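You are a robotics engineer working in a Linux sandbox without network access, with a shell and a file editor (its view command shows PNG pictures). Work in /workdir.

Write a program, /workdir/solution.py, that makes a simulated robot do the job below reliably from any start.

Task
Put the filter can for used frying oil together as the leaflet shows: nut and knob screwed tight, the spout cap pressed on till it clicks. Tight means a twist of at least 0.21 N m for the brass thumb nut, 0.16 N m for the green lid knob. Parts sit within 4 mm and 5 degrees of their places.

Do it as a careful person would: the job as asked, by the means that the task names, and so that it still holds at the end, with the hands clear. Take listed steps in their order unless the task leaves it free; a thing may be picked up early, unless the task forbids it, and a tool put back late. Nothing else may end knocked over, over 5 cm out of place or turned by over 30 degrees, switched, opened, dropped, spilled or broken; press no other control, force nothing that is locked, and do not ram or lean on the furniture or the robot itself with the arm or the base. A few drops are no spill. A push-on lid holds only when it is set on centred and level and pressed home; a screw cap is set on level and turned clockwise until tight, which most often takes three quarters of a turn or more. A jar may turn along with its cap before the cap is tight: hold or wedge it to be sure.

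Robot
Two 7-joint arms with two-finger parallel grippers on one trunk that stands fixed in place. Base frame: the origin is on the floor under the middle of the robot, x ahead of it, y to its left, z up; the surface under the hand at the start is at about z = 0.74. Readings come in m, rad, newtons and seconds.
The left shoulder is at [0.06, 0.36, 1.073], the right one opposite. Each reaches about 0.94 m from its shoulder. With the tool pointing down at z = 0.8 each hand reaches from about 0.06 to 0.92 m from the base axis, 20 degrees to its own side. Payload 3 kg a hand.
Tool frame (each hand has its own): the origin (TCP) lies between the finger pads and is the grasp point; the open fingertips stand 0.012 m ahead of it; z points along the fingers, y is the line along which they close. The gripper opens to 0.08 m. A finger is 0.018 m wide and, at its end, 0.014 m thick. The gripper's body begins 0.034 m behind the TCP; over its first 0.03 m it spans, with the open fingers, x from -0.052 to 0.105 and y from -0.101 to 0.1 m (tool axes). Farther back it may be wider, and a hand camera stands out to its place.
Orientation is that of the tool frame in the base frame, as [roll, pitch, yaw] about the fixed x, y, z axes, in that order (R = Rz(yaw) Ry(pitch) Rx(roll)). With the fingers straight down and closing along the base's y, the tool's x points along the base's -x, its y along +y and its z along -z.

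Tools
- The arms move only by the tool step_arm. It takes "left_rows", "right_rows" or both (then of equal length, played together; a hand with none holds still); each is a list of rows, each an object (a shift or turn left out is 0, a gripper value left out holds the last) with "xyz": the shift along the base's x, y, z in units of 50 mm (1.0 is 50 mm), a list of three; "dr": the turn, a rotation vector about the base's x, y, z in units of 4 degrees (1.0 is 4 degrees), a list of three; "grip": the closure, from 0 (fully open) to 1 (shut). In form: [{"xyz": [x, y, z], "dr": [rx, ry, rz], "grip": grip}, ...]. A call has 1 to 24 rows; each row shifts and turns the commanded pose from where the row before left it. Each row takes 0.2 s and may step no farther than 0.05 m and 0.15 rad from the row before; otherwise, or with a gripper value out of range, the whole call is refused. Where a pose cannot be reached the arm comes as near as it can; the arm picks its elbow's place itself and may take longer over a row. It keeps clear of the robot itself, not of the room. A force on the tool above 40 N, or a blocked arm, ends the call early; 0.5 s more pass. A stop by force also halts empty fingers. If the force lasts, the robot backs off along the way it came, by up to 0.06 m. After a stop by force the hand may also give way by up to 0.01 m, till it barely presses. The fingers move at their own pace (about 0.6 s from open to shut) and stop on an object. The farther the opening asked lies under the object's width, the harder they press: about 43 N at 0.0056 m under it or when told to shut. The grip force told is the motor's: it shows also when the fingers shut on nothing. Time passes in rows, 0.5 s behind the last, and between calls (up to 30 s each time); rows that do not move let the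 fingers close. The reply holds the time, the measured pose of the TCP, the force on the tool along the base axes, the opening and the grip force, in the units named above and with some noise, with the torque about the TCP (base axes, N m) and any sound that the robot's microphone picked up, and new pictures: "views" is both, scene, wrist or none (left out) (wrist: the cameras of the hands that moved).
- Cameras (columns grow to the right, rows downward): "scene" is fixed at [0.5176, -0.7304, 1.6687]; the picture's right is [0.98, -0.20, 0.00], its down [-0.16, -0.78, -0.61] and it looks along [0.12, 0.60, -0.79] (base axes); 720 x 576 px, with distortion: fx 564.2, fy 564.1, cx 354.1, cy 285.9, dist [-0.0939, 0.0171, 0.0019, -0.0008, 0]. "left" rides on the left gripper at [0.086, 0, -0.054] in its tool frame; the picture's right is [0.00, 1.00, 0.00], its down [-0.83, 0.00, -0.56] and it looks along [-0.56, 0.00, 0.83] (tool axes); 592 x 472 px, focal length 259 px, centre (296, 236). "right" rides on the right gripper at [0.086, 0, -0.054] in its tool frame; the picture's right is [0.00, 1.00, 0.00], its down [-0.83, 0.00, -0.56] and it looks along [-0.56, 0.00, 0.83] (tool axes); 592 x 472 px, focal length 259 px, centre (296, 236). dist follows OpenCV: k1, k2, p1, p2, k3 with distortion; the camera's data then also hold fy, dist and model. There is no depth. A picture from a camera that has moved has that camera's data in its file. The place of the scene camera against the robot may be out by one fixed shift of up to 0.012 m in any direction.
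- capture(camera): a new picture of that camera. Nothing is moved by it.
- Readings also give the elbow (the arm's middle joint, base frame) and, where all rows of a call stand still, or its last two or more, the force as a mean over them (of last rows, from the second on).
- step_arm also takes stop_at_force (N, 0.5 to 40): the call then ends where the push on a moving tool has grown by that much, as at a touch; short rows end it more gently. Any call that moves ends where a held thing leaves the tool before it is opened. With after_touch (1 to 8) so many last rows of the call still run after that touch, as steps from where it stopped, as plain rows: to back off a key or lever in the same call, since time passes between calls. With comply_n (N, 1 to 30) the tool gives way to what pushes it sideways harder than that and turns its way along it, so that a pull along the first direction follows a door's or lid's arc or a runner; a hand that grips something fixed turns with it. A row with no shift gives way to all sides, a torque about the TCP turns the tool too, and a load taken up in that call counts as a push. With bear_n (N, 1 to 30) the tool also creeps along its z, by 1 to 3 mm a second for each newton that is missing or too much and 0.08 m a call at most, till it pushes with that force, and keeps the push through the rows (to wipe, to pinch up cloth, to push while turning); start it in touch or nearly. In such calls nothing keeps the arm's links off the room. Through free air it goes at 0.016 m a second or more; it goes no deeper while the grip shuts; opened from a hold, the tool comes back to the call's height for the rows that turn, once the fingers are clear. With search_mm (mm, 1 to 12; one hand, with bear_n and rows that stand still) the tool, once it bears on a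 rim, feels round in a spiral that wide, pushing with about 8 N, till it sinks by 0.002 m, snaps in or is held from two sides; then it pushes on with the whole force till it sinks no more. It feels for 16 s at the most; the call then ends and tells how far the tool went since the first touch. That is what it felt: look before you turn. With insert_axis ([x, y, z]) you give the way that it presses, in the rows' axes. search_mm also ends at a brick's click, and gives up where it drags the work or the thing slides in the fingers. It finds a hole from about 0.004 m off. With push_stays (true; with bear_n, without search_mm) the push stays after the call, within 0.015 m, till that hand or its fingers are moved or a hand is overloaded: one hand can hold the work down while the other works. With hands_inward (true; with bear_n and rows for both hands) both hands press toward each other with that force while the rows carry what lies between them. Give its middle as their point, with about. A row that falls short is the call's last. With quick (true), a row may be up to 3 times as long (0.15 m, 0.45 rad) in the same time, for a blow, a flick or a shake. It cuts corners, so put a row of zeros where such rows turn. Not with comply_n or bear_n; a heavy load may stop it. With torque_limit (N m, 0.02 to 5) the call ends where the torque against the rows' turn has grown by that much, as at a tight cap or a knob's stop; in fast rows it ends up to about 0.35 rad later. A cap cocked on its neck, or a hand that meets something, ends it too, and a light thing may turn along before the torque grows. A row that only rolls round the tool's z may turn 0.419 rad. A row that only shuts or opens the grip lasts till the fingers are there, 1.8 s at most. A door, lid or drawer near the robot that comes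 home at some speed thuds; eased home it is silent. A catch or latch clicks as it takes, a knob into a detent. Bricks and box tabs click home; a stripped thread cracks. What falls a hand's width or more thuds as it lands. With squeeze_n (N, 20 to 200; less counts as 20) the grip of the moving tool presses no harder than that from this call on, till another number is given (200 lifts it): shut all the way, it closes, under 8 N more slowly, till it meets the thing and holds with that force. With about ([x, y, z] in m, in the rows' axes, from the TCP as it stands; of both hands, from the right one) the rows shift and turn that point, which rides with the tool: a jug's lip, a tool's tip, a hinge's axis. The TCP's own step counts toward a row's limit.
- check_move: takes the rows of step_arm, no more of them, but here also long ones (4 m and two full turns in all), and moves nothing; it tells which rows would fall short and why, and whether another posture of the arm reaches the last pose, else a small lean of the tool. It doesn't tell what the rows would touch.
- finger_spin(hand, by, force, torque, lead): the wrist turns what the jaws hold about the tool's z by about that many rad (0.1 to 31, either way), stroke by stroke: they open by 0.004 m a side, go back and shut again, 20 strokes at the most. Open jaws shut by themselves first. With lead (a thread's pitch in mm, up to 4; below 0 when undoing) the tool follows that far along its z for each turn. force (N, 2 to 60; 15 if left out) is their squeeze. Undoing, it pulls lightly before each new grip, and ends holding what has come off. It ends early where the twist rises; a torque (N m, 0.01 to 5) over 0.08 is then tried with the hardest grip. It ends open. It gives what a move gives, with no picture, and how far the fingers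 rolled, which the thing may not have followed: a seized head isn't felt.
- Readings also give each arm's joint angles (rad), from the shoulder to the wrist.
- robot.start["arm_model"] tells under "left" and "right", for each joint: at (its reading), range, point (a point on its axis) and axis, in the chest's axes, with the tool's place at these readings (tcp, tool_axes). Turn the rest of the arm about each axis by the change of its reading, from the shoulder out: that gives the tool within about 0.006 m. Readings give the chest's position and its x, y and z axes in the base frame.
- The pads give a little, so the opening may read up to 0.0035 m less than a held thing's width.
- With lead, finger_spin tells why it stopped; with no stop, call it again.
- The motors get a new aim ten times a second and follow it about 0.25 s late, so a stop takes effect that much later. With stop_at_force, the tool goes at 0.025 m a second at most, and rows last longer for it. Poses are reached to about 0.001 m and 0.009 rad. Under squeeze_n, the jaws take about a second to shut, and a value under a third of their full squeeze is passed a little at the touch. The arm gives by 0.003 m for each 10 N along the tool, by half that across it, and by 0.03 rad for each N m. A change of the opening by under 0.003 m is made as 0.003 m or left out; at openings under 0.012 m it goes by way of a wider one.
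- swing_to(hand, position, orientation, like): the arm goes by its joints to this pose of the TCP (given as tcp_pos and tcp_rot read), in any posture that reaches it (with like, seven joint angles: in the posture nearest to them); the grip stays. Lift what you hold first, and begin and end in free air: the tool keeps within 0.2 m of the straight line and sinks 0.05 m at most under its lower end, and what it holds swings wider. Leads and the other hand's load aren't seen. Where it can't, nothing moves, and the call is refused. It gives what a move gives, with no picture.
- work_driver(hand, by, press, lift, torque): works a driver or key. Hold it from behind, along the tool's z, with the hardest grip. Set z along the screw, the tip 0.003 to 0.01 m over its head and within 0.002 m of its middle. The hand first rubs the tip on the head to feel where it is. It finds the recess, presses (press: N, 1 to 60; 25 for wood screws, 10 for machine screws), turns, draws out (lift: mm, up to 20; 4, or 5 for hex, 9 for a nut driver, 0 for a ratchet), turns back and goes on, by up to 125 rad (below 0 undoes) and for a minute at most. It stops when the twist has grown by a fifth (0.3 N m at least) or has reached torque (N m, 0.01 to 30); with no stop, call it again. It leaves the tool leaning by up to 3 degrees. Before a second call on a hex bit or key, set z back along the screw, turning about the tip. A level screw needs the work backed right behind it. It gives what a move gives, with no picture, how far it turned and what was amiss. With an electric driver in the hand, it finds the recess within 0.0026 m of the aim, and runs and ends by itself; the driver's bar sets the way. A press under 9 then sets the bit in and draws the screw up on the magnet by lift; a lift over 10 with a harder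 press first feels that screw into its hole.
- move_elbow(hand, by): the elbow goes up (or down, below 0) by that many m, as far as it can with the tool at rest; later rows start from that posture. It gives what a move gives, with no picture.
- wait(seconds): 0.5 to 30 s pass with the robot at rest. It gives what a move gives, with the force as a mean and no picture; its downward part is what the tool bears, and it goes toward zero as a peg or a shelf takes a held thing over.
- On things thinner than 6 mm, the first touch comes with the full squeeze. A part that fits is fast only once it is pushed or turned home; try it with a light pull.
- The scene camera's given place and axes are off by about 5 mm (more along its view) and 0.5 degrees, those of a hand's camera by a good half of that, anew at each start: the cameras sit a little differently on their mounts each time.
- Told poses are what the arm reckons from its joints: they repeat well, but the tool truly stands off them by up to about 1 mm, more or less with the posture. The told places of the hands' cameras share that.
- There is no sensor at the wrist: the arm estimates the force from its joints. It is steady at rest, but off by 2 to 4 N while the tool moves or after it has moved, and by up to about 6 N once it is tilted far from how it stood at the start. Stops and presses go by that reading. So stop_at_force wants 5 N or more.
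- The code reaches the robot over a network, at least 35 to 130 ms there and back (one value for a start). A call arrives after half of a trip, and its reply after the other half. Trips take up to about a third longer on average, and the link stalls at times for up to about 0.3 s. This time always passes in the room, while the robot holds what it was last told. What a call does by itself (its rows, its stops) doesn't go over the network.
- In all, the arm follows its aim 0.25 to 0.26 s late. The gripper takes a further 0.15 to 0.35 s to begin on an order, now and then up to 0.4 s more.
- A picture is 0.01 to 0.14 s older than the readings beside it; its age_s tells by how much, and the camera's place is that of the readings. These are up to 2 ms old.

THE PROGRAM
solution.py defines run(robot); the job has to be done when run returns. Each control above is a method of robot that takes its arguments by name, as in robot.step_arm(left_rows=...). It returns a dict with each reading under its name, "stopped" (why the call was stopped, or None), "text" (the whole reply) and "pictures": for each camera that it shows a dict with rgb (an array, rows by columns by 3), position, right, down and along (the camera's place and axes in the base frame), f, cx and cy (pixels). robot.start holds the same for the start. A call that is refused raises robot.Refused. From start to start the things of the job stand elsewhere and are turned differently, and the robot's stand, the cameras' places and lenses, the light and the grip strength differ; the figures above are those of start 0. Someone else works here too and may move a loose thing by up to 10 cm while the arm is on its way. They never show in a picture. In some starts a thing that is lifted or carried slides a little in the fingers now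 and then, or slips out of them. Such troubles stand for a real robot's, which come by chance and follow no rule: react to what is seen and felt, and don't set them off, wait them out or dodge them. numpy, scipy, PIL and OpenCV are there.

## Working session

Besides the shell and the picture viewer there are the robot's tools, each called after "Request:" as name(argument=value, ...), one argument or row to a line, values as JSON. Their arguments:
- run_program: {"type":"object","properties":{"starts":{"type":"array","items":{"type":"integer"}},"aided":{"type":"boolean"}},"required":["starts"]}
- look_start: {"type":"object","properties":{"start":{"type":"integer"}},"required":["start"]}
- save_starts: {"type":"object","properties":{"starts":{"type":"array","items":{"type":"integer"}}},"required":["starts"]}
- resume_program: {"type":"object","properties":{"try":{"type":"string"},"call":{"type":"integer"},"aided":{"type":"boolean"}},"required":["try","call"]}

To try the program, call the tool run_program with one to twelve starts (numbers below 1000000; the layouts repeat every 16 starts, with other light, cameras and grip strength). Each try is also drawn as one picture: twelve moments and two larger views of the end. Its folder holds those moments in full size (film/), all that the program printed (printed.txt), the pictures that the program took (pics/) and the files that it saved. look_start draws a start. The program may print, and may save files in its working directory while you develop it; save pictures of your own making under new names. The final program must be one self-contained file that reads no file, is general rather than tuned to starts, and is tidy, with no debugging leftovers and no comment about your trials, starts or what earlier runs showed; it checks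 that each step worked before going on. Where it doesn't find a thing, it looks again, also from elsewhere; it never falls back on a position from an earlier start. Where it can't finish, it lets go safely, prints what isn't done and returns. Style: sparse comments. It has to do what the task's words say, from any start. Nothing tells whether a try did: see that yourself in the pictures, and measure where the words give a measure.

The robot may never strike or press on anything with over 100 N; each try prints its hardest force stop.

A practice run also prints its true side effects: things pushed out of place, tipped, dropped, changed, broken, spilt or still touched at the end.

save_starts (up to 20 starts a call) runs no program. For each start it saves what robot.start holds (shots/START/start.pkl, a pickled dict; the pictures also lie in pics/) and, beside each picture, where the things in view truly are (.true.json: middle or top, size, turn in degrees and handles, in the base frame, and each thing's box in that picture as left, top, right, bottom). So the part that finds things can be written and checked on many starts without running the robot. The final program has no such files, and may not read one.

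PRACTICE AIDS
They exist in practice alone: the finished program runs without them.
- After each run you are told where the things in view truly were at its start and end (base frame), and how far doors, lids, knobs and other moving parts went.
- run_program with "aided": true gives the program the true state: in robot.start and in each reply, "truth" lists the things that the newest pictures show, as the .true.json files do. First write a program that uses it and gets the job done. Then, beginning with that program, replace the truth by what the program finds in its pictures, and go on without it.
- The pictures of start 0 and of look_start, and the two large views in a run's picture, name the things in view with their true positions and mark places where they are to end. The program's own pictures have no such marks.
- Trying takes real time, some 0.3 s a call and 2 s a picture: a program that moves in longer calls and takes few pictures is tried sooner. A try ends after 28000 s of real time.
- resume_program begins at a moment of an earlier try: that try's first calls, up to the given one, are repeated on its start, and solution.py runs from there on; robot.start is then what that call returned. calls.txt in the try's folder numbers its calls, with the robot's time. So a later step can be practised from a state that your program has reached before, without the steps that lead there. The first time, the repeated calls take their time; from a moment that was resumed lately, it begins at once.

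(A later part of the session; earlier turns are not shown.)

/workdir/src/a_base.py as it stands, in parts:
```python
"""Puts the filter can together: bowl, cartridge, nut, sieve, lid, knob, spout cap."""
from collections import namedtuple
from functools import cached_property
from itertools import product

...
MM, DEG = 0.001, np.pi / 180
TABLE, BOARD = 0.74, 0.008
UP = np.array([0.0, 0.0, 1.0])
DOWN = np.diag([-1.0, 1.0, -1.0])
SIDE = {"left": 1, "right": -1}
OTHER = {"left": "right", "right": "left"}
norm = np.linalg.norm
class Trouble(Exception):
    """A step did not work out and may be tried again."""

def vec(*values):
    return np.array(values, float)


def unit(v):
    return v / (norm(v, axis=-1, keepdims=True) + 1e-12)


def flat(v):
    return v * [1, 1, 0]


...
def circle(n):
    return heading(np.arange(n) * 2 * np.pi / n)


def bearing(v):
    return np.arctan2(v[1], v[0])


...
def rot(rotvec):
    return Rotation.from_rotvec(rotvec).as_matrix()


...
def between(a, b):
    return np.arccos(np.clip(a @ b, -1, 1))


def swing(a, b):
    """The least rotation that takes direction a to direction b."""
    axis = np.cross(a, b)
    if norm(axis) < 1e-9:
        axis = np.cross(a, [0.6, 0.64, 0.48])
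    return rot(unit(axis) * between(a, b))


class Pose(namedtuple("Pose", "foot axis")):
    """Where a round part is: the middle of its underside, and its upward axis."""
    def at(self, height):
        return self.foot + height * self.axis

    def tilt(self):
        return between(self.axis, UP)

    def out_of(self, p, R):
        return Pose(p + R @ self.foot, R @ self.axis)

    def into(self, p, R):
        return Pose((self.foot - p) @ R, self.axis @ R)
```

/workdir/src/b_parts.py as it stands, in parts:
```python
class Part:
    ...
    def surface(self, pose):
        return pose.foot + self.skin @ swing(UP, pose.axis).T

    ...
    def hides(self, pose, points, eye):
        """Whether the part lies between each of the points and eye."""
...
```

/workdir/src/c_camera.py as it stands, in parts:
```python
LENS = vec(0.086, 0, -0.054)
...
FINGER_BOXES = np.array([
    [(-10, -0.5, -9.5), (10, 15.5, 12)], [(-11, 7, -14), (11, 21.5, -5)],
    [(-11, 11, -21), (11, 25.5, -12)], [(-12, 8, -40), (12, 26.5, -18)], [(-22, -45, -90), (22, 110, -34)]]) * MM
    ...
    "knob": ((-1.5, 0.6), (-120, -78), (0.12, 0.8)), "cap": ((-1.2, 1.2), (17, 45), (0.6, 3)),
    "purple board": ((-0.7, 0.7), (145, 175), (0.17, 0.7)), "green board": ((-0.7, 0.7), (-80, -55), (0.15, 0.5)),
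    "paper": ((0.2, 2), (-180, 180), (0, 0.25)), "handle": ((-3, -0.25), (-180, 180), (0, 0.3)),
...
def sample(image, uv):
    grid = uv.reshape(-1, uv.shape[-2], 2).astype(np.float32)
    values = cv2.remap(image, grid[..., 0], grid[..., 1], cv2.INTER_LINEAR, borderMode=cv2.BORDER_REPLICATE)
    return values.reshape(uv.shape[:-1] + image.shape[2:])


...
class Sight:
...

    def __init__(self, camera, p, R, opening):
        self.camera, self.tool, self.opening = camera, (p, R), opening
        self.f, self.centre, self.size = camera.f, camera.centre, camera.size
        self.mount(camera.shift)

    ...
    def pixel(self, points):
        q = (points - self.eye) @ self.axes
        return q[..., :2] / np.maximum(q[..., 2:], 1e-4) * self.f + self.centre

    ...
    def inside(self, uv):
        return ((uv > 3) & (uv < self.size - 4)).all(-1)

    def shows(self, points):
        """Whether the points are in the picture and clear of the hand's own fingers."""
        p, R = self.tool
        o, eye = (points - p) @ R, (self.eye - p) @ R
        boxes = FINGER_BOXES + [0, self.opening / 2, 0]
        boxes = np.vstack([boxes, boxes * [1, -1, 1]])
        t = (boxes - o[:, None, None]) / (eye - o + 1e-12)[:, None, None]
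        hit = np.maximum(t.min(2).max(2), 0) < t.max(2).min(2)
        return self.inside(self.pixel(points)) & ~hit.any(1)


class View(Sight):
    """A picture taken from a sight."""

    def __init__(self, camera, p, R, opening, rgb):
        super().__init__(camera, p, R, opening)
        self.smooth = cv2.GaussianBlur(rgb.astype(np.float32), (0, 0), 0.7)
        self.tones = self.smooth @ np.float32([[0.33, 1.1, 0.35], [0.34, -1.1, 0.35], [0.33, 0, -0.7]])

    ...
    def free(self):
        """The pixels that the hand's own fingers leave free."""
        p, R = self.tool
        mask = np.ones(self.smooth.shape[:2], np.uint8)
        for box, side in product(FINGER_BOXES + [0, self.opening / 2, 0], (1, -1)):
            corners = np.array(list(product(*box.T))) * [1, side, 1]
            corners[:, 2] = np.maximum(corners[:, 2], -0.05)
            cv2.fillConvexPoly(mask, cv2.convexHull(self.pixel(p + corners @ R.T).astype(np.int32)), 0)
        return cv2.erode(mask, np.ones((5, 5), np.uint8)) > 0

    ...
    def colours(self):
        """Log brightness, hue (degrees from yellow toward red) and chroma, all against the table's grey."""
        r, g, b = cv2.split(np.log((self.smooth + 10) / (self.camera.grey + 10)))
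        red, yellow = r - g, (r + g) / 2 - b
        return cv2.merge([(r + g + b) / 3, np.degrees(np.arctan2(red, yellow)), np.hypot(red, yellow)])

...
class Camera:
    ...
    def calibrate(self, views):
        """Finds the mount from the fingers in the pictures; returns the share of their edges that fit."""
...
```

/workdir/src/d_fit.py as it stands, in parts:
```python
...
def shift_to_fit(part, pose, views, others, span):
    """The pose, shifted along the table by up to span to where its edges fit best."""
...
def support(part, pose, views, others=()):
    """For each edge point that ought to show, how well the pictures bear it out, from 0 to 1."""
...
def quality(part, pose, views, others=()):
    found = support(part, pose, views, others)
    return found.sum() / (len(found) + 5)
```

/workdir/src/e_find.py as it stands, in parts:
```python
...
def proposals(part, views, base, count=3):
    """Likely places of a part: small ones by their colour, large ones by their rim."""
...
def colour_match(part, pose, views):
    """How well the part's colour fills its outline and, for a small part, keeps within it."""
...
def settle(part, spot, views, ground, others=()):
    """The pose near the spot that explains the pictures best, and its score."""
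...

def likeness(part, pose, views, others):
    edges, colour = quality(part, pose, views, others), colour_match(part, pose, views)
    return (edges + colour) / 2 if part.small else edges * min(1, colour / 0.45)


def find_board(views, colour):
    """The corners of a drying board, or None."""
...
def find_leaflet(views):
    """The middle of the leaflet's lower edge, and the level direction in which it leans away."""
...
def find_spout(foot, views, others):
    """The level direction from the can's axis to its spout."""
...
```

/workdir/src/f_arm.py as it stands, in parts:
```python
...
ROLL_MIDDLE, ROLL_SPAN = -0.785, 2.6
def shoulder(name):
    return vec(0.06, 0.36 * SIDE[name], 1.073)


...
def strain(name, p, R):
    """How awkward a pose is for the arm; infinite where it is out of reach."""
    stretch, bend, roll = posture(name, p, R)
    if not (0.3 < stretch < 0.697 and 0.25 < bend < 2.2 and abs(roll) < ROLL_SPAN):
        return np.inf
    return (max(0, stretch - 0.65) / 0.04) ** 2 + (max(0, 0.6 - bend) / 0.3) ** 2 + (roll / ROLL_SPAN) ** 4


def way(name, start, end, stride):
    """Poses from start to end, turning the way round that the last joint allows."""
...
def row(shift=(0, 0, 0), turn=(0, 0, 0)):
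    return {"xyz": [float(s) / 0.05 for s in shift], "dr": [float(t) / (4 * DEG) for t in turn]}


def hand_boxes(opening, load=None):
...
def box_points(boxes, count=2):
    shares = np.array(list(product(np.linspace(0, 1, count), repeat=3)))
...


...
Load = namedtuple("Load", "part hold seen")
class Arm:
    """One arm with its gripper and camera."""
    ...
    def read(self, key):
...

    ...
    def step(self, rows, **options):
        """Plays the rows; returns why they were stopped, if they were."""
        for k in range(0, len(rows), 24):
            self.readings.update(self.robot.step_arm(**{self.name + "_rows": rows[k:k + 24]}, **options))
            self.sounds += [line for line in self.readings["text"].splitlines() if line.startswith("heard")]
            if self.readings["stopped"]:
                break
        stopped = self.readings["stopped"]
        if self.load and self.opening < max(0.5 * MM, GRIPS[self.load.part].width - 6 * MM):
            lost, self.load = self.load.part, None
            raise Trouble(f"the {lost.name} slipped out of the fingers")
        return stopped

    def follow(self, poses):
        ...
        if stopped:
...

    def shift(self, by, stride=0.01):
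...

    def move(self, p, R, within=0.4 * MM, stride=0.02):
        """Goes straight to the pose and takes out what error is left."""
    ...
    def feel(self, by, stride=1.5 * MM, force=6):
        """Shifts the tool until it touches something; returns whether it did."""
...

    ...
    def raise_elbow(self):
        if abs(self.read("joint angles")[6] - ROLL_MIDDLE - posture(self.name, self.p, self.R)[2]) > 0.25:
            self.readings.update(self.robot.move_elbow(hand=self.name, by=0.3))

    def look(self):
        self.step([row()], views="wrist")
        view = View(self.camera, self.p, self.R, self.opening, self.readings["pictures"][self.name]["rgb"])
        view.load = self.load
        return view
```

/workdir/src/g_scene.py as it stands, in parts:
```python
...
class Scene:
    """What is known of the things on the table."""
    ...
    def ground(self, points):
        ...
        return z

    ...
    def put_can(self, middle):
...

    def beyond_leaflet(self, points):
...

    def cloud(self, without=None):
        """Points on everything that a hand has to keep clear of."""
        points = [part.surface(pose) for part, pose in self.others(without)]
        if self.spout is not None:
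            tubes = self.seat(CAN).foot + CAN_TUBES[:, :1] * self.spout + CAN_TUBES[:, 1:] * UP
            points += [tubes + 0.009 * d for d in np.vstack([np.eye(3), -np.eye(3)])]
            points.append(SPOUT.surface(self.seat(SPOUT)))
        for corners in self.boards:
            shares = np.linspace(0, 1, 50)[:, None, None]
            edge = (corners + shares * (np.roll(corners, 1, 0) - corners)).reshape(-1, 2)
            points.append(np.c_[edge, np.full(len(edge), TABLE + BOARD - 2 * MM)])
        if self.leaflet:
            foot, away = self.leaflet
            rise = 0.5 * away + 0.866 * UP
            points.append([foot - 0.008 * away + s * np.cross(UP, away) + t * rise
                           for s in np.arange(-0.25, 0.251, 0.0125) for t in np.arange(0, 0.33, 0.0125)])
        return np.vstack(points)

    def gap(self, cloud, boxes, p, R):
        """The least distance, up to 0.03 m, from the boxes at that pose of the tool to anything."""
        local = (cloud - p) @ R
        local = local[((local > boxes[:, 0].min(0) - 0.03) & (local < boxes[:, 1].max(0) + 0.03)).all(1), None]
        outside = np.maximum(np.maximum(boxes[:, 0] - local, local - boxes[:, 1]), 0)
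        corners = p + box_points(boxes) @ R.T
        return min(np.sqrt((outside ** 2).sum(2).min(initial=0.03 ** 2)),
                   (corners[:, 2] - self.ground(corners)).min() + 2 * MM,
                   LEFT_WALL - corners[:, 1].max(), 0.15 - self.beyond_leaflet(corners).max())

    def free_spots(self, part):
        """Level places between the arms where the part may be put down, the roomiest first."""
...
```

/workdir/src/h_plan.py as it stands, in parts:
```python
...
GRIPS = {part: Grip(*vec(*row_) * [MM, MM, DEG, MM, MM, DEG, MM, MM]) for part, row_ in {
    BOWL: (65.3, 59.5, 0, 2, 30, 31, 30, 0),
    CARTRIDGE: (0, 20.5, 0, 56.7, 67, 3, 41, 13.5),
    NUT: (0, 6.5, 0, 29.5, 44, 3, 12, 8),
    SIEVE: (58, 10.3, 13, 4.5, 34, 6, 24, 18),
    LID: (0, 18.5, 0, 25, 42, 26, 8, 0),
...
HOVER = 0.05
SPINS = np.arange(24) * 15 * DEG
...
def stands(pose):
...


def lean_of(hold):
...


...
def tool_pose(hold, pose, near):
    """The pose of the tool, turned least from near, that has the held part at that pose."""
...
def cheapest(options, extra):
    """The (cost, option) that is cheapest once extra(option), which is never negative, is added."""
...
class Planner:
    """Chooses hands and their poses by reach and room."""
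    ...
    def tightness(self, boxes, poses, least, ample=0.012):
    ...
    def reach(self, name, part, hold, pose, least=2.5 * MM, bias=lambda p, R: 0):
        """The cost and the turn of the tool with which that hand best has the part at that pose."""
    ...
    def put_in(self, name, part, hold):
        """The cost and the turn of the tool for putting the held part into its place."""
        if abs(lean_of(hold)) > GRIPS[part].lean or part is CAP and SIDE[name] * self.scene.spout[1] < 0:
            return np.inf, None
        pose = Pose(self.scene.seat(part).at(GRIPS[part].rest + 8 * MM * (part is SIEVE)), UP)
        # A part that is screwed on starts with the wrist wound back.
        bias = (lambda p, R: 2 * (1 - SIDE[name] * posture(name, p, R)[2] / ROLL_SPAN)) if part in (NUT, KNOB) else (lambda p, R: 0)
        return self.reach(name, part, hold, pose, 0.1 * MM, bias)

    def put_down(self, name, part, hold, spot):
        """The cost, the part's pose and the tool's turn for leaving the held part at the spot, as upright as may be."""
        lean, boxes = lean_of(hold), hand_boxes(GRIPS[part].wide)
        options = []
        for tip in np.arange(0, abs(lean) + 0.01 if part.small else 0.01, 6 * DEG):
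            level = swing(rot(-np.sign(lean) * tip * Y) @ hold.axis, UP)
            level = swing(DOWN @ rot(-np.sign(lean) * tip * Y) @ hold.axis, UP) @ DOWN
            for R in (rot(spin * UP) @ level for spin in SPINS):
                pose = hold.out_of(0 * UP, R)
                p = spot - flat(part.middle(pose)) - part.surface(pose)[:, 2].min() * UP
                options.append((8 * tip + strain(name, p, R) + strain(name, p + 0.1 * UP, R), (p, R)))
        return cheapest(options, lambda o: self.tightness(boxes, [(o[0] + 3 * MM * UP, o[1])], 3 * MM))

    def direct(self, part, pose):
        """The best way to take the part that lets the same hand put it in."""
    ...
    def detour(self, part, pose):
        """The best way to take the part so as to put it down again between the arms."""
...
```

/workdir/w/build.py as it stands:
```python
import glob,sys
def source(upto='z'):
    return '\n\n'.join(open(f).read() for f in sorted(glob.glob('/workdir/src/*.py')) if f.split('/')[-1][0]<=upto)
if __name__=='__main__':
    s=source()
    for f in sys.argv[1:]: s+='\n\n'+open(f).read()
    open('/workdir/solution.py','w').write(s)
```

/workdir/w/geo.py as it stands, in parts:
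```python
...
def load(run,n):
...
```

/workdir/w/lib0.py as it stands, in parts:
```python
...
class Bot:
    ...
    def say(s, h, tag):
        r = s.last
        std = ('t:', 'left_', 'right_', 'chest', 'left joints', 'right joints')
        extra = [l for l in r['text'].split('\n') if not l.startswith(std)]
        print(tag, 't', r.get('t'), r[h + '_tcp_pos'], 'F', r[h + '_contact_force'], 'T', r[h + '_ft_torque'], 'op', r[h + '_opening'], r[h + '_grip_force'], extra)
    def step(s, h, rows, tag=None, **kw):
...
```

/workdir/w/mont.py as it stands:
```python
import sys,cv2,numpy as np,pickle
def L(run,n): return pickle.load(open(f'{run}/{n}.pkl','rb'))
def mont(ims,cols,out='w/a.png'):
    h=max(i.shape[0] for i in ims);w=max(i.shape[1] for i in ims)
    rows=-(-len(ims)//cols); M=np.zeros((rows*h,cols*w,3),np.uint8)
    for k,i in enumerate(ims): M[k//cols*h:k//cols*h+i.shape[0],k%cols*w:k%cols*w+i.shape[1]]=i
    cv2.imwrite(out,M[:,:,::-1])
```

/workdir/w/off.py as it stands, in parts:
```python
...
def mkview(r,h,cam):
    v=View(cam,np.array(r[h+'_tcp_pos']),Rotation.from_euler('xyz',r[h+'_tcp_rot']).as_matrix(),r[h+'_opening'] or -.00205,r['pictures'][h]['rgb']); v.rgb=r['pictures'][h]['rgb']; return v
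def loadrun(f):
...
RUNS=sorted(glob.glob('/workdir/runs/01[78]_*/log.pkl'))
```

```bash
cd /workdir && python - <<'E'
import re
def sub(f,a,b):
    s=open(f).read(); assert s.count(a)==1,(f,a,s.count(a)); open(f,'w').write(s.replace(a,b))
sub('src/h_plan.py','''            level = swing(rot(-np.sign(lean) * tip * Y) @ hold.axis, UP)
            level = swing(DOWN @ rot(-np.sign(lean) * tip * Y) @ hold.axis, UP) @ DOWN
''','''            level = swing(DOWN @ rot(np.sign(lean) * tip * Y) @ hold.axis, UP) @ DOWN
''')
sub('src/h_plan.py','''        if abs(lean_of(hold)) > GRIPS[part].lean or part is CAP and SIDE[name] * self.scene.spout[1] < 0:
            return np.inf, None
''','''        if abs(lean_of(hold)) > GRIPS[part].lean:
            return np.inf, None
        # The cap's hand comes from the spout's side with its camera low, which leaves room for the other hand.
        if part is CAP and (SIDE[name] * self.scene.spout[1] < 0 or lean_of(hold) > 0):
            return np.inf, None
''')
sub('src/c_camera.py','''    def __init__(self, camera, p, R, opening):
        self.camera, self.tool, self.opening = camera, (p, R), opening
''','''    def __init__(self, camera, p, R, opening, load=None):
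        self.camera, self.tool, self.opening, self.load = camera, (p, R), opening, load
''')
sub('src/c_camera.py','''are in the picture and clear of the hand's own fingers."""''','''are in the picture and clear of the hand's own fingers and load."""''')
sub('src/c_camera.py','''        return self.inside(self.pixel(points)) & ~hit.any(1)
''','''        covered = hit.any(1) | (self.load.part.hides(self.load.hold, o, eye) if self.load else False)
        return self.inside(self.pixel(points)) & ~covered
''')
sub('src/c_camera.py','''    def __init__(self, camera, p, R, opening, rgb):
        super().__init__(camera, p, R, opening)
''','''    def __init__(self, rgb, *sight):
        super().__init__(*sight)
''')
sub('src/c_camera.py','''own fingers leave free."""''','''own fingers and load leave free."""''')
sub('src/c_camera.py','''        for box, side in product(FINGER_BOXES + [0, self.opening / 2, 0], (1, -1)):
            corners = np.array(list(product(*box.T))) * [1, side, 1]
            corners[:, 2]''','''        solids = [np.array(list(product(*box.T))) * [1, side, 1]
                  for box, side in product(FINGER_BOXES + [0, self.opening / 2, 0], (1, -1))]
        for corners in solids + ([self.load.part.surface(self.load.hold)] if self.load else []):
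            corners[:, 2]''')
sub('src/f_arm.py','''        view = View(self.camera, self.p, self.R, self.opening, self.readings["pictures"][self.name]["rgb"])
        view.load = self.load
        return view
''','''        return View(self.readings["pictures"][self.name]["rgb"], self.camera, self.p, self.R, self.opening, self.load)
''')
sub('w/off.py',"v=View(cam,np.array(r[h+'_tcp_pos']),Rotation.from_euler('xyz',r[h+'_tcp_rot']).as_matrix(),r[h+'_opening'] or -.00205,r['pictures'][h]['rgb'])","v=View(r['pictures'][h]['rgb'],cam,np.array(r[h+'_tcp_pos']),Rotation.from_euler('xyz',r[h+'_tcp_rot']).as_matrix(),r[h+'_opening'] or -.00205)")
sub('src/g_scene.py',"points = [part.surface(pose) for part, pose in self.others(without)]","points = [np.zeros((0, 3))] + [part.surface(pose) for part, pose in self.others(without)]")
sub('src/e_find.py','''def likeness(part, pose, views, others):
    edges, colour = quality(part, pose, views, others), colour_match(part, pose, views)
    return (edges + colour) / 2 if part.small else edges * min(1, colour / 0.45)
''','''def wrong_end(pose, views):
    """How much speaks against the cap being this way round: its top is even, its open end is shaded inside."""
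    disc = np.vstack([r * circle(12) for r in vec(2, 4.5, 7) * MM]) @ swing(UP, pose.axis).T
    votes = []
    for view in views:
        facing = unit(view.eye - CAP.middle(pose)) @ pose.axis
        end = pose.at(CAP.height * (facing > 0)) + disc
        if abs(facing) > 0.35 and view.shows(end).all():
            spread = sample(view.colours[..., 0], view.pixel(end)).std()
            votes.append(np.clip((spread - 0.11) / 0.05, -1, 1) * np.sign(facing))
    return max(0, np.mean(votes)) if votes else 0


def likeness(part, pose, views, others):
    edges, colour = quality(part, pose, views, others), colour_match(part, pose, views)
    if part is CAP:
        edges -= 0.4 * wrong_end(pose, views)
    return (edges + colour) / 2 if part.small else edges * min(1, colour / 0.45)
''')
sub('src/a_base.py','''def vec(''','''class Lost(Trouble):
    """Something is not where it was last seen."""


def vec(''')
sub('src/a_base.py','from collections import namedtuple\n','from collections import namedtuple\nfrom copy import copy\n')
sub('src/f_arm.py','raise Trouble(f"the {lost.name} slipped','raise Lost(f"the {lost.name} slipped')
E
cat > src/i_job.py <<'E'
MATES = {BOWL: CAN, CARTRIDGE: BOWL, NUT: BOWL, SIEVE: BOWL, LID: SIEVE, KNOB: LID, CAP: SPOUT}
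# The height at which a thumb screw is held to turn it, the press that keeps what it is screwed to
# from turning along, and the twist to reach.
SCREWS = {NUT: (19 * MM, 15, 0.26), KNOB: (25 * MM, 13, 0.21)}
TIPPED = rot(14 * DEG * Y) @ DOWN
# Where each hand looks from, with which opening: first, and if something is still missing.
STATIONS = [[(0.56, 0.24, 0.08), (0.7, 0.24, 0.04), (0.45, 0.38, 0.06)],
            [(0.42, 0.05, 0.08), (0.62, 0.03, 0.08), (0.66, 0.42, 0.08)]]
LIKE_ENOUGH = 0.52


def held_pose(part, hold, view):
    """The pose in the tool's frame that the hand's camera makes of the held part."""
    view = copy(view)
    view.load = None
    p, R = view.tool
    give, lean = (2 * MM, (3 if GRIPS[part].reach else 0.5) * MM, 2 * MM), (0.04, 0.15, 0.04)
    return fit(part, hold.out_of(p, R), [view], give=give, lean=lean, axes=R, reaches=(8, 6, 4, 3, 2, 2)).into(p, R)


class Job:
    def __init__(self, robot):
        readings = dict(robot.start)
        self.arms = {name: Arm(robot, name, readings) for name in SIDE}
        self.scene, self.calibrated = Scene(), False

    def planner(self, part=None, arm=None):
        """A planner that keeps clear of all but the part and, for one arm, of the other hand."""
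        if arm is None:
            return Planner(self.scene, part)
        other = self.arms[OTHER[arm.name]]
        return Planner(self.scene, part, [other.p + box_points(hand_boxes(other.opening), 5) @ other.R.T])

    # Getting about

    def travel(self, arm, p, R, within=3 * MM):
        """Goes up, across and down, as high as it takes to pass over everything."""
        planner, boxes = self.planner(arm=arm), hand_boxes(arm.opening, arm.load)
        for level in np.arange(max(arm.p[2], p[2]), 1.25, 0.015):
            stops = [(arm.p, arm.R), (flat(arm.p) + level * UP, arm.R), (flat(p) + level * UP, R), (p, R)]
            if planner.tightness(boxes, way(arm.name, stops[1], stops[2], 0.025), 0.01) < np.inf:
                break
        else:
            raise Trouble(f"the {arm.name} hand has no clear way")
        stride = 0.025 if arm.load else 0.04
        arm.follow([pose for a, b in zip(stops, stops[1:]) for pose in way(arm.name, a, b, stride)])
        arm.raise_elbow()
        arm.move(p, R, within)

    def park(self, arm):
        p = vec(0.38, 0.42 * SIDE[arm.name], 1.12)
        if norm(arm.p - p) > 0.02:
            self.travel(arm, p, DOWN, 0.02)

    def use(self, name):
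        self.park(self.arms[OTHER[name]])
        return self.arms[name]

    # Looking

    def survey(self, wanted):
        """Looks over the whole table for the can and the loose parts, from more places if need be."""
        scene, views = self.scene, []
        for stations in STATIONS:
            for name in SIDE:
                arm = self.use(name)
                for x, y, opening in stations:
                    self.travel(arm, vec(x, y * SIDE[name], 1.1), TIPPED, 0.02)
                    if not arm.load:
                        arm.grip(opening)
                    views.append(arm.look())
            if not self.calibrated:
                for arm in self.arms.values():
                    arm.camera.calibrate([view for view in views if view.camera is arm.camera])
                boards = [find_board(views, colour) for colour in ("purple board", "green board")]
                scene.boards, scene.leaflet = [b for b in boards if b is not None], find_leaflet(views)
                self.calibrated = True
            found = self.identify(views)
            if found and (wanted in scene.poses or self.holder()):
                return
        raise Lost(f"the {wanted.name if found else 'can'} is not to be seen")

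    def identify(self, views):
        """Finds the can and the loose parts in the pictures; returns whether the can is among them."""
        scene, top = self.scene, self.scene.top()
        scene.poses = {}
        base = TABLE + top.seat
        pose = self.search(top, views, base, lambda points: np.full(len(points), base))
        if pose is None:
            return False
        scene.put_can(pose.foot)
        scene.spout = find_spout(flat(pose.foot) + TABLE * UP, views, scene.others(None))
        held = self.holder() and self.holder().load.part
        for part in sorted(STEPS, key=lambda part: -part.radius):
            if part not in scene.fitted and part is not held:
                pose = self.search(part, views, TABLE + BOARD / 2, scene.ground)
                if pose is not None:
                    scene.poses[part] = pose
        return True

    def search(self, part, views, base, ground):
        scene, others = self.scene, self.scene.others(part)
        best = (LIKE_ENOUGH, None)
        for spot in proposals(part, views, base, 4):
            taken = any(norm(flat(spot - other.middle(pose))) < 0.8 * other.radius for other, pose in others)
            if not taken and scene.beyond_leaflet(spot) < 0.02 and best[0] < 0.72:
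                best = max(best, settle(part, spot, views, ground, others), key=lambda b: b[0])
        return best[1]

    def look_at(self, arm, part, pose, count=2):
        """Close pictures of the part from different sides."""
        planner, views = self.planner(arm=arm), []
        over_can = norm(flat(pose.foot - self.scene.seat(CAN).foot)) < 0.12 and pose.foot[2] > TABLE + 0.05
        lowest = self.scene.height() + 0.02 if over_can or part is CAN else TABLE + 0.06
        for _ in range(count):
            vantage = planner.vantage(arm, part, pose, [view.eye for view in views], lowest)
            if vantage is None:
                raise Trouble(f"the {arm.name} hand cannot get a look at the {part.name}")
            self.travel(arm, *vantage)
            views.append(arm.look())
        return views

    def check_seen(self, part, pose, views):
        others = self.scene.others(part)
        for view in views:
            found = support(part, pose, [view], others)
            if len(found) > 12 and found.mean() < 0.33:
                raise Lost(f"the {part.name} is not where it was")

    def measure_loose(self, part, views, guess=None):
        """Fits a part that lies about; without a guess it tries all the ways in which it may rest."""
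        scene, others = self.scene, self.scene.others(part)
        if guess is None:
            score, guess = settle(part, part.middle(scene.poses[part]), views, scene.ground, others)
            if score < LIKE_ENOUGH:
                raise Lost(f"the {part.name} is not where it was")
        pose = fit(part, guess, views, others, give=(0.005, 0.005, 0.003))
        under = scene.ground(pose.foot + (part.radius - 2 * MM) * circle(24))
        level = np.ptp(under) == 0 and abs(pose.foot[2] - under[0]) < 4 * MM
        if pose.tilt() < (10 * DEG if part in (NUT, KNOB, CAP) else 3 * DEG) and level:
            guess = Pose(flat(part.middle(pose)) + under[0] * UP, UP)
            pose = fit(part, guess, views, others, give=(0.005, 0.005, 0.1 * MM), lean=(1e-4,) * 3, reaches=(3, 2, 2))
        self.check_seen(part, pose, views)
        scene.poses[part] = pose
        return pose

    def measure_mate(self, part, views):
        """Where the part is to go, by what it goes onto."""
        scene, mate = self.scene, MATES[part]
        top = scene.top()
        pose = shift_to_fit(top, scene.poses[top], views, (), 0.01)
        scene.put_can(pose.foot)
        pose = fit(top, pose, views, scene.others(top), give=(0.005, 0.005, MM), lean=(0.01,) * 3)
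        scene.put_can(pose.foot)
        self.check_seen(top, pose, views)
        if mate is SPOUT:
            others = scene.others(None)
            pose = shift_to_fit(SPOUT, scene.seat(SPOUT), views, others, 0.008)
            pose = fit(SPOUT, pose, views, others, give=(0.004, 0.004, 0.5 * MM), lean=(0.003,) * 3)
            self.check_seen(SPOUT, pose, views)
            scene.spout = unit(flat(pose.foot - scene.seat(CAN).foot))
        return Pose(flat(pose.at(part.seat + GRIPS[part].meet - mate.seat)) + (TABLE + part.seat) * UP, UP)

    def check_load(self, arm, view):
        """Follows the held part if the picture shows that it has slid in the fingers."""
        part, hold, seen = arm.load
        now = held_pose(part, seen, view)
        if not part.small:
            hold = now
        elif norm(np.cross(part.middle(now) - part.middle(seen), unit(part.middle(seen) - LENS))) > 0.5 * MM:
            turn = swing(seen.axis, now.axis) if between(seen.axis, now.axis) > 3 * DEG else np.eye(3)
            axis = turn @ hold.axis
            hold = Pose(part.middle(hold) + part.middle(now) - part.middle(seen) - axis * part.height / 2, axis)
        else:
            return
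        arm.load = view.load = Load(part, hold, now)

    # Taking up and putting down

    def holder(self):
        return next((arm for arm in self.arms.values() if arm.load), None)

    def plan(self, part):
        planner, pose = self.planner(part), self.scene.poses[part]
        plan = stands(pose) and planner.direct(part, pose) or planner.detour(part, pose)
        if not plan:
            raise Lost(f"neither hand can take the {part.name}")
        return plan

    def pick(self, part):
        scene, grip = self.scene, GRIPS[part]
        arm = self.use(self.plan(part).name)
        arm.grip(0.08)
        views = self.look_at(arm, part, scene.poses[part])
        pose = self.measure_loose(part, views)
        _, name, hold, R = self.plan(part)
        arm = self.use(name)
        p, R = tool_pose(hold, pose, R)
        self.travel(arm, p - HOVER * R[:, 2], R)
        arm.grip(grip.wide)
        pose = self.measure_loose(part, views + [arm.look()], pose)
        p, R = tool_pose(hold, pose, R)
        arm.move(p - 0.03 * R[:, 2], R)
        if arm.feel(p - arm.p, 3 * MM) and norm(arm.p - p) > 2 * MM:
            arm.shift(-HOVER * R[:, 2])
            raise Lost(f"the fingers met something on their way to the {part.name}")
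        arm.move(p, R)
        arm.grip(0)
        if not max(0.6 * MM, grip.width - 2.5 * MM) < arm.opening < grip.width + 2 * MM:
            arm.grip(grip.wide)
            arm.shift(-HOVER * R[:, 2])
            raise Trouble(f"the grip on the {part.name} is wrong")
        taken = scene.poses.pop(part).into(arm.p, arm.R)
        hold = Pose(vec(taken.foot[0], hold.foot[1], taken.foot[2]), unit(vec(taken.axis[0], hold.axis[1], taken.axis[2])))
        arm.load = Load(part, hold, held_pose(part, hold, arm.look()))
        arm.shift(0.035 * UP, 6 * MM)
        self.check_load(arm, arm.look())

    def put_down(self, arm):
        """Leaves the held part between the arms, upright or as nearly so as the hand can turn it."""
        scene, (part, hold, _) = self.scene, arm.load
        planner = self.planner(part, arm)
        for spot in scene.free_spots(part)[:30]:
            aim = planner.put_down(arm.name, part, hold, spot)[1]
            if aim:
                break
        else:
            raise Trouble(f"there is no room to put the {part.name} down")
        p, R = aim
        self.travel(arm, p + 0.03 * UP, R)
        arm.feel(-0.04 * UP, 2 * MM)
        arm.shift(0.5 * MM * UP)
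        arm.grip(GRIPS[part].wide)
        arm.shift(-0.04 * arm.R[:, 2])
        scene.poses[part] = Pose(spot, UP)

    # Putting in

    def put_in(self, arm):
        """Sets the held part into its place and fastens it; returns False if it is not held right for that."""
        scene, part = self.scene, arm.load.part
        grip, mate = GRIPS[part], MATES[part]
        if self.planner(part).put_in(arm.name, part, arm.load.hold)[1] is None:
            return False
        views = self.look_at(arm, mate, scene.seat(mate))
        self.check_load(arm, views[-1])
        seat = self.measure_mate(part, views)
        R = self.planner(part).put_in(arm.name, part, arm.load.hold)[1]
        if R is None:
            return False
        above = max(grip.meet + 0.025, (scene.height() + 0.014 - seat.foot[2]) * (part is not CAP))
        self.travel(arm, *tool_pose(arm.load.hold, Pose(seat.at(above), UP), R))
        if part is CAP:
            self.steady_can(self.arms[OTHER[arm.name]])
        views.append(arm.look())
        self.check_load(arm, views[-1])
        seat = self.measure_mate(part, views)
        if abs(lean_of(arm.load.hold)) > grip.lean + 2 * DEG:
            return False
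        arm.sounds.clear()
        self.lower(arm, seat, above)
        if part in SCREWS:
            self.screw(arm, part)
        elif part is CAP:
            self.press_home(arm)
        elif part is not CARTRIDGE:
            arm.shift(MM * UP)
        arm.grip(grip.wide)
        scene.poses[part] = seat
        arm.shift(0.04 * UP)
        return True

    def lower(self, arm, seat, above):
        """Lowers the held part onto its place, feeling for anything in the way."""
        part, hold, _ = arm.load
        grip = GRIPS[part]

        def aim(height):
            return tool_pose(hold, Pose(seat.at(height), UP), arm.R)

        def height():
            return hold.out_of(arm.p, arm.R).foot[2] - seat.foot[2]

        arm.move(*aim(above))
        if not arm.feel(aim(grip.meet + 4 * MM)[0] - arm.p, 4 * MM):
            arm.move(*aim(grip.meet + 4 * MM), within=0.25 * MM)
            arm.feel((grip.rest - 6 * MM * (part is not CARTRIDGE) - height()) * UP)
        if height() > grip.rest + min(4 * MM, 0.55 * (grip.meet - grip.rest)):
            arm.shift((above - height()) * UP)
            raise Trouble(f"the {part.name} stops short of its place")

    def screw(self, arm, part):
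        """Turns the part stroke by stroke, pressing so that what is under it stays put, until it is tight."""
        held, press, wanted = SCREWS[part]
        middle, low = flat(arm.p), TABLE + part.seat + held
        left, twist, tight = GRIPS[part].rest, 0, 0
        for _ in range(40):
            near = twist > 0.1
            room = ROLL_SPAN + SIDE[arm.name] * (arm.read("joint angles")[6] - ROLL_MIDDLE) - 0.1
            count = 6 if near else int(np.clip(room / (12 * DEG), 1, 21))
            rows = [row()] * 3 + [row(turn=-(9 if near else 12) * DEG * UP)] * count
            arm.load = None
            arm.step(rows, bear_n=press if near else 8)
            twist = arm.read("ft_torque")[2]
            arm.grip(GRIPS[part].wide)
            twist -= arm.read("ft_torque")[2]
            tight = tight + 1 if near and twist >= wanted else 0
            arm.shift(0.012 * UP)
            if tight == 2:
                return
            left = max(0, left - count * 12 / 360 * 1.25 * MM)
            roll = 0.3 if twist > 0.1 else 2.2
            R = rot((bearing(middle - shoulder(arm.name)) + SIDE[arm.name] * ROLL_MIDDLE + roll) * UP) @ DOWN
            arm.move(middle + (low + left + 4 * MM) * UP, R, 2 * MM, 0.04)
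            arm.raise_elbow()
            arm.move(middle + (low + left) * UP, R)
            arm.grip(0)
            if abs(arm.opening - GRIPS[part].width) > 2.5 * MM:
                arm.grip(GRIPS[part].wide)
                arm.shift(0.05 * UP)
                raise Lost(f"the {part.name} is not on its thread")
        raise Trouble(f"the {part.name} does not get tight")

    def steady_can(self, arm):
        """Bears on the knob with shut fingers, so that the can does not tip under the push on its spout."""
        scene = self.scene
        planner, boxes = self.planner(KNOB, arm), hand_boxes(0)
        knob = scene.seat(KNOB).at(KNOB.height)
        outward, options = unit(flat(knob - shoulder(arm.name))), []
        for yaw, lean in product(SPINS, vec(0, 10, 20, 30) * DEG):
            R = rot(lean * np.cross(outward, UP)) @ rot(yaw * UP) @ DOWN
            p = knob + (0.012 + 0.008 * np.sin(lean)) * UP
            options.append((strain(arm.name, p + 0.02 * UP, R) + 3 * lean, (p, R)))
        aim = cheapest(options, lambda o: planner.tightness(boxes, [o, (o[0] + 0.03 * UP, o[1])], 0.01, 0.03))[1]
        if aim is None:
            raise Trouble("the other hand cannot steady the can")
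        p, R = aim
        arm.grip(0)
        self.travel(arm, p + 0.02 * UP, R, MM)
        if not arm.feel(-0.028 * UP) or abs(arm.p[2] - p[2]) > 6 * MM:
            arm.shift(0.04 * UP)
            raise Lost("the knob is not where it was")
        arm.shift(-4 * MM * UP, 2 * MM)

    def press_home(self, arm):
        """Pushes the cap down in small steps until it clicks."""
        start = arm.read("contact_force")[2]
        for _ in range(12):
            if arm.sounds or arm.read("contact_force")[2] - start > 26:
                break
            arm.step([row(-1.2 * MM * UP), row(), row()])
        arm.step([row(-1.2 * MM * UP), row(), row()])
        if not arm.sounds:
            arm.shift(0.04 * UP)
            raise Trouble("the cap does not click")

    def check_fitted(self, arm, part):
        """Looks whether the part sits level and at its height."""
        scene = self.scene
        views = self.look_at(arm, part, scene.poses[part])
        others = scene.others(part)
        pose = shift_to_fit(part, scene.poses[part], views, others, 0.006)
        pose = fit(part, pose, views, others, give=(0.005,) * 3, lean=(0.02 if part.small else 0.1,) * 3)
        self.check_seen(part, pose, views)
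        off = part.middle(pose) - part.middle(scene.seat(part))
        if norm(off[:2]) > 4 * MM or abs(off[2]) > 2.5 * MM or pose.tilt() > 4 * DEG:
            scene.poses[part] = pose
            raise Trouble(f"the {part.name} does not sit right")
        scene.fitted.append(part)
        scene.put_can(pose.foot if not part.small else scene.seat(CAN).foot)

    def fit_part(self, part):
        if part not in self.scene.poses and not self.holder():
            self.survey(part)
        for _ in range(5):
            if not self.holder():
                self.pick(part)
            arm = self.use(self.holder().name)
            if self.put_in(arm):
                self.use(arm.name)
                return self.check_fitted(arm, part)
            self.put_down(arm)
        raise Trouble(f"the {part.name} cannot be taken the right way")

    def assemble(self):
        for part in STEPS:
            lost = False
            for _ in range(5):
                try:
                    if lost:
                        self.survey(part)
                    self.fit_part(part)
                    break
                except Trouble as trouble:
                    print(f"{part.name}: {trouble}")
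                    lost = isinstance(trouble, Lost)
            else:
                return

    def finish(self):
        if self.holder():
            self.put_down(self.holder())
        for arm in self.arms.values():
            self.park(arm)


def run(robot):
    job = Job(robot)
    job.assemble()
    job.finish()
    left = [part.name for part in STEPS if part not in job.scene.fitted]
    print("Not done: " + ", ".join(left) if left else "The can is put together.")
E
cat > w/plantest.py <<'E'
from off import *
import time
for f in RUNS:
    V,T,cams,q=loadrun(f)
    sc=Scene(); views=V['survey']+V['park']
    sc.boards=[find_board(views,c) for c in ("purple board","green board")]; sc.leaflet=find_leaflet(views)
    for part,t in T.items():
        sc.poses[part]=settle(part,np.array(t['centre']),V.get(part,views),sc.ground)[1]
    sc.spout=find_spout(flat(sc.poses[CAN].foot)+TABLE*UP,views,sc.others(None))
    out=[]
    for part in STEPS:
        t0=time.process_time()
        pl=Planner(sc,part); pose=sc.poses[part]
        plan=stands(pose) and pl.direct(part,pose); tag=''
        if not plan:
            plan=pl.detour(part,pose); tag='*'
            if plan:
                spot=sc.free_spots(part)[0]; d=pl.direct(part,Pose(spot,UP)); c,(p,R)=pl.put_down(plan.name,part,plan.hold,spot)
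                tag+=f'[tilt {pose.tilt()/DEG:.0f}>{plan.hold.out_of(p,R).tilt()/DEG:.0f} {spot[:2]} {d and d.name[0]}]'
        out.append(f"{part.name[:4]}{tag} "+(f"{plan.name[0]} {lean_of(plan.hold)/DEG:.0f} c{plan.cost:.1f}" if plan else 'NONE')+f" {time.process_time()-t0:.1f}s")
        sc.fitted.append(part); sc.put_can(sc.poses[CAN].foot)
    print(f.split('/')[-2][9:],' | '.join(out),flush=True)
E
cd w && python plantest.py
```

```text
2 bowl l 0 c0.0 0.1s | cart l 0 c1.4 0.2s | nut*[tilt 4>0 [ 0.48 -0.  ] r] r 15 c1.2 0.9s | siev r 0 c0.2 0.1s | lid r 0 c0.0 0.1s | knob*[tilt 77>0 [ 0.48 -0.  ] r] r -30 c4.7 1.1s | cap* NONE 1.9s
0 bowl l -30 c2.0 0.8s | cart r 0 c2.2 0.2s | nut r 0 c3.0 0.1s | siev r 0 c1.2 0.1s | lid r -5 c0.4 0.1s | knob*[tilt 1>0 [ 0.5 -0. ] r] r 10 c0.7 0.5s | cap* NONE 0.8s
1 bowl l 0 c0.0 0.1s | cart l 0 c1.5 0.3s | nut*[tilt 3>0 [ 0.46 -0.  ] l] r 10 c1.2 1.2s | siev r 0 c1.0 0.2s | lid r 0 c0.0 0.1s | knob r 0 c1.2 0.1s | cap* NONE 1.4s
10 bowl l 0 c0.2 0.1s | cart l 0 c1.3 0.3s | nut*[tilt 3>0 [ 0.46 -0.02] l] r 10 c1.1 1.3s | siev r 0 c1.2 0.2s | lid r 0 c0.1 0.1s | knob*[tilt 83>0 [ 0.46 -0.02] l] r 52 c7.5 1.9s | cap l -25 c2.7 0.7s
12 bowl l 0 c0.0 0.1s | cart*[tilt 1>0 [0.46 0.04] l] l -15 c1.5 1.6s | nut l 0 c1.8 0.2s | siev r 0 c0.2 0.1s | lid r -10 c0.7 0.2s | knob l 0 c1.1 0.1s | cap l -20 c2.2 0.4s
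13 bowl l 30 c2.9 0.8s | cart l 0 c1.3 0.3s | nut*[tilt 5>0 [ 0.42 -0.08] l] r 10 c1.5 1.5s | siev r 0 c1.1 0.2s | lid l 5 c0.3 0.1s | knob r 0 c2.2 0.1s | cap*[tilt 89>84 [ 0.42 -0.08] l] r -112 c26.4 4.7s
14 bowl l 0 c0.0 0.1s | cart l 0 c1.3 0.2s | nut r 0 c3.1 0.1s | siev r 0 c1.1 0.2s | lid r -5 c0.3 0.1s | knob r 0 c1.3 0.1s | cap*[tilt 1>0 [ 0.48 -0.  ] l] r 5 c2.2 2.4s
15 bowl l 0 c0.1 0.1s | cart l 0 c1.3 0.3s | nut l 0 c1.7 0.2s | siev r 0 c1.1 0.2s | lid l 0 c0.0 0.1s | knob*[tilt 79>0 [0.46 0.02] l] r 52 c6.5 1.7s | cap l -20 c2.7 0.5s
3 bowl l 0 c0.0 0.1s | cart l 0 c2.1 0.3s | nut r 0 c3.1 0.1s | siev r 0 c1.0 0.2s | lid l -5 c0.4 0.1s | knob r 0 c1.1 0.1s | cap l -20 c2.1 0.6s
5 bowl l 0 c0.0 0.1s | cart r 0 c1.7 0.3s | nut*[tilt 3>0 [0.46 0.02] r] r 10 c1.2 1.1s | siev r 0 c1.2 0.2s | lid*[tilt 1>0 [ 0.44 -0.  ] r] l -30 c3.3 0.9s | knob r 0 c2.0 0.1s | cap* NONE 1.3s
7 bowl l 0 c0.0 0.1s | cart*[tilt 7>0 [ 0.5 -0. ] l] r -30 c3.4 1.1s | nut r 0 c3.5 0.2s | siev r 0 c0.2 0.2s | lid l 15 c0.8 0.3s | knob l 0 c1.7 0.1s | cap l -20 c2.4 0.7s
8 bowl l 25 c1.7 0.9s | cart l 0 c1.3 0.3s | nut*[tilt 5>0 [ 0.5 -0. ] l] r 10 c1.4 1.3s | siev r 0 c1.3 0.2s | lid l 0 c0.0 0.1s | knob l 0 c1.2 0.1s | cap*[tilt 2>0 [ 0.5 -0. ] l] r 5 c3.7 1.7s
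```

```bash
cd /workdir && cat > w/ed.py <<'E'
def sub(f,a,b):
    f='/workdir/src/'+f if not f.startswith('/') else f
    s=open(f).read(); assert s.count(a)==1,(f,a,s.count(a)); open(f,'w').write(s.replace(a,b))
E
cd w && python - <<'E'
from ed import sub
sub('e_find.py','''    return best


def wrong_end''','''    return best[0], best[1] and levelled(part, best[1], views, ground, others)


def levelled(part, pose, views, ground, others):
    """The pose fitted again as standing flat, if that is how the part seems to stand."""
    under = ground(pose.foot + (part.radius - 2 * MM) * circle(24))
    if pose.tilt() > (12 if part.radius < 0.02 else 3) * DEG or np.ptp(under) or abs(pose.foot[2] - under[0]) > 5 * MM:
        return pose
    guess = Pose(flat(part.middle(pose)) + under[0] * UP, UP)
    return fit(part, guess, views, others, give=(0.005, 0.005, 0.05 * MM), lean=(1e-4,) * 3, reaches=(3, 2, 2))


def wrong_end''')
sub('i_job.py','''        pose = fit(part, guess, views, others, give=(0.005, 0.005, 0.003))
        under = scene.ground(pose.foot + (part.radius - 2 * MM) * circle(24))
        level = np.ptp(under) == 0 and abs(pose.foot[2] - under[0]) < 4 * MM
        if pose.tilt() < (10 * DEG if part in (NUT, KNOB, CAP) else 3 * DEG) and level:
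            guess = Pose(flat(part.middle(pose)) + under[0] * UP, UP)
            pose = fit(part, guess, views, others, give=(0.005, 0.005, 0.1 * MM), lean=(1e-4,) * 3, reaches=(3, 2, 2))
''','''        pose = levelled(part, fit(part, guess, views, others, give=(0.005, 0.005, 0.003)), views, scene.ground, others)
''')
sub('g_scene.py',".min() + 2 * MM,",".min() + 3 * MM,")
E
sed -i 's/^    out=\[\]/    out=[]; print("   cap",sc.poses[CAP].foot*1000,sc.poses[CAP].axis,T[CAP]["yaw"],T[CAP]["tilt"]) if T[CAP]["tilt"]>20 else 0/' plantest.py; python plantest.py
```

```text
   cap [ 563.4  -236.03  751.83] [ 0.12  0.99 -0.03] -9.0 89
2 bowl l 0 c0.0 0.1s | cart l 0 c1.4 0.3s | nut*[tilt 0>0 [ 0.48 -0.  ] r] r 10 c0.9 0.8s | siev r 0 c0.2 0.1s | lid r 0 c0.0 0.1s | knob*[tilt 77>0 [ 0.48 -0.  ] r] r -30 c4.5 0.9s | cap* NONE 1.9s
0 bowl l -30 c2.0 0.8s | cart r 0 c2.4 0.2s | nut r 0 c1.8 0.1s | siev r 0 c0.9 0.1s | lid r -5 c0.4 0.1s | knob*[tilt 0>0 [ 0.5 -0. ] r] r 15 c0.8 0.7s | cap* NONE 0.8s
1 bowl l 0 c0.0 0.1s | cart l 0 c1.5 0.3s | nut r 0 c3.2 0.1s | siev r 0 c0.9 0.2s | lid r 0 c0.0 0.1s | knob r 0 c1.3 0.1s | cap* NONE 1.4s
10 bowl l 0 c0.2 0.1s | cart l 0 c1.3 0.3s | nut r 0 c3.0 0.1s | siev r 0 c0.9 0.2s | lid r 0 c0.1 0.1s | knob*[tilt 83>0 [ 0.46 -0.02] l] r 52 c7.5 1.8s | cap l -25 c2.8 0.6s
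12 bowl l 0 c0.0 0.1s | cart*[tilt 0>0 [0.46 0.04] l] l -15 c1.5 1.5s | nut l 0 c1.4 0.2s | siev r 0 c0.2 0.1s | lid r -10 c0.7 0.2s | knob l 0 c1.1 0.1s | cap l -20 c2.2 0.4s
   cap [699.5  -66.23 750.2 ] [-0.08  1.    0.03] -177.0 89
13 bowl l 30 c2.9 0.8s | cart l 0 c1.3 0.3s | nut r 0 c2.1 0.1s | siev r 0 c0.9 0.2s | lid l 5 c0.3 0.1s | knob r 0 c2.4 0.1s | cap*[tilt 89>84 [ 0.42 -0.08] l] r -112 c26.0 5.9s
14 bowl l 0 c0.0 0.1s | cart l 0 c1.3 0.2s | nut r 0 c2.3 0.1s | siev r 0 c0.9 0.2s | lid r -5 c0.3 0.2s | knob r 0 c1.4 0.1s | cap*[tilt 1>0 [ 0.48 -0.  ] l] r 5 c1.8 2.3s
15 bowl l 0 c0.1 0.1s | cart l 0 c1.3 0.2s | nut l 0 c1.4 0.2s | siev r 0 c0.9 0.2s | lid l 0 c0.0 0.1s | knob*[tilt 79>0 [0.46 0.02] l] r 52 c6.5 1.8s | cap l -20 c2.5 0.5s
3 bowl l 0 c0.0 0.1s | cart l 0 c2.1 0.3s | nut r 0 c2.2 0.1s | siev r 0 c0.9 0.1s | lid l -5 c0.4 0.1s | knob r 0 c1.1 0.1s | cap l -20 c2.2 0.6s
5 bowl l 0 c0.0 0.1s | cart r 0 c1.8 0.3s | nut r 0 c3.2 0.1s | siev r 0 c0.9 0.2s | lid*[tilt 0>0 [ 0.44 -0.  ] r] l -30 c3.4 1.0s | knob r 0 c1.8 0.1s | cap*[tilt 0>0 [0.46 0.04] l] r 35 c5.0 2.3s
7 bowl l 0 c0.0 0.1s | cart*[tilt 7>0 [ 0.5 -0. ] l] r -30 c3.4 1.1s | nut r 0 c2.5 0.1s | siev r 0 c0.2 0.1s | lid l 15 c0.8 0.3s | knob l 0 c1.7 0.1s | cap l -20 c2.2 0.7s
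8 bowl l 25 c1.7 0.9s | cart l 0 c1.3 0.2s | nut r 0 c2.2 0.1s | siev r 0 c0.9 0.2s | lid l 0 c0.0 0.1s | knob l 0 c1.2 0.1s | cap l -20 c3.6 0.5s
```

```bash
cd /workdir/w && cat > t.py <<'E'
from off import *
ims=[]
for f in RUNS:
    s=int(f.split('/')[-2][9:])
    if s not in (0,1,2,13): continue
    V,T,cams,q=loadrun(f); views=V['survey']+V['park']
    print(s,[ (find_board(views,c)*1000).round().tolist() for c in ("purple board",)], find_leaflet(views)[0]*1000, T[CAP])
    vs=V.get(CAP,views[2:4])
    ims.append(np.vstack([np.ascontiguousarray(cv2.resize(v.rgb,(444,354))[::-1,::-1]) for v in vs[:2]]))
cv2.imwrite('a.png',np.hstack(ims)[...,::-1])
E
python t.py; grep -v -E '^(left|right|chest|t:)' ../runs/015_start4/printed.txt | cut -c1-200 | tail -12; ls ../runs/015_start4
```

```text
2 [[[798.0, -443.0], [496.0, -437.0], [500.0, -237.0], [802.0, -242.0]]] [ 835. -380.  740.] {'name': 'spout cap', 'centre': [0.565, -0.226, 0.751], 'size': [0.022, 0.022, 0.018], 'yaw': -9.0, 'tilt': 89, 'foot_top_z': [0.735, 0.766]}
0 [[[888.0, -441.0], [587.0, -434.0], [592.0, -232.0], [893.0, -240.0]]] [ 940. -360.  740.] {'name': 'spout cap', 'centre': [0.883, -0.121, 0.749], 'size': [0.022, 0.022, 0.018], 'yaw': 72.0, 'tilt': 0, 'foot_top_z': [0.74, 0.758]}
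1 [[[798.0, -351.0], [498.0, -336.0], [508.0, -134.0], [809.0, -149.0]]] [ 837.5 -260.   740. ] {'name': 'spout cap', 'centre': [0.792, -0.019, 0.749], 'size': [0.022, 0.022, 0.018], 'yaw': 157.0, 'tilt': 0, 'foot_top_z': [0.74, 0.758]}
13 [[[552.0, -278.0], [552.0, -78.0], [852.0, -78.0], [852.0, -278.0]]] [ 887.5 -190.   740. ] {'name': 'spout cap', 'centre': [0.699, -0.057, 0.751], 'size': [0.022, 0.022, 0.018], 'yaw': -177.0, 'tilt': 89, 'foot_top_z': [0.735, 0.766]}
calls.txt
film
film.png
fing0.pkl
fing1.pkl
fing2.pkl
pics
printed.txt
solution.pyTraceback (most recent call last):
  File "/workdir/w/t.py", line 10, in <module>
    cv2.imwrite('a.png',np.hstack(ims)[...,::-1])
                        ~~~~~~~~~^^^^^
    return _nx.concatenate(arrs, 1, dtype=dtype, casting=casting)
           ~~~~~~~~~~~~~~~^^^^^^^^^^^^^^^^^^^^^^^^^^^^^^^^^^^^^^^
ValueError: all the input array dimensions except for the concatenation axis must match exactly, but along dimension 0, the array at index 0 has size 708 and the array at index 1 has size 354
```

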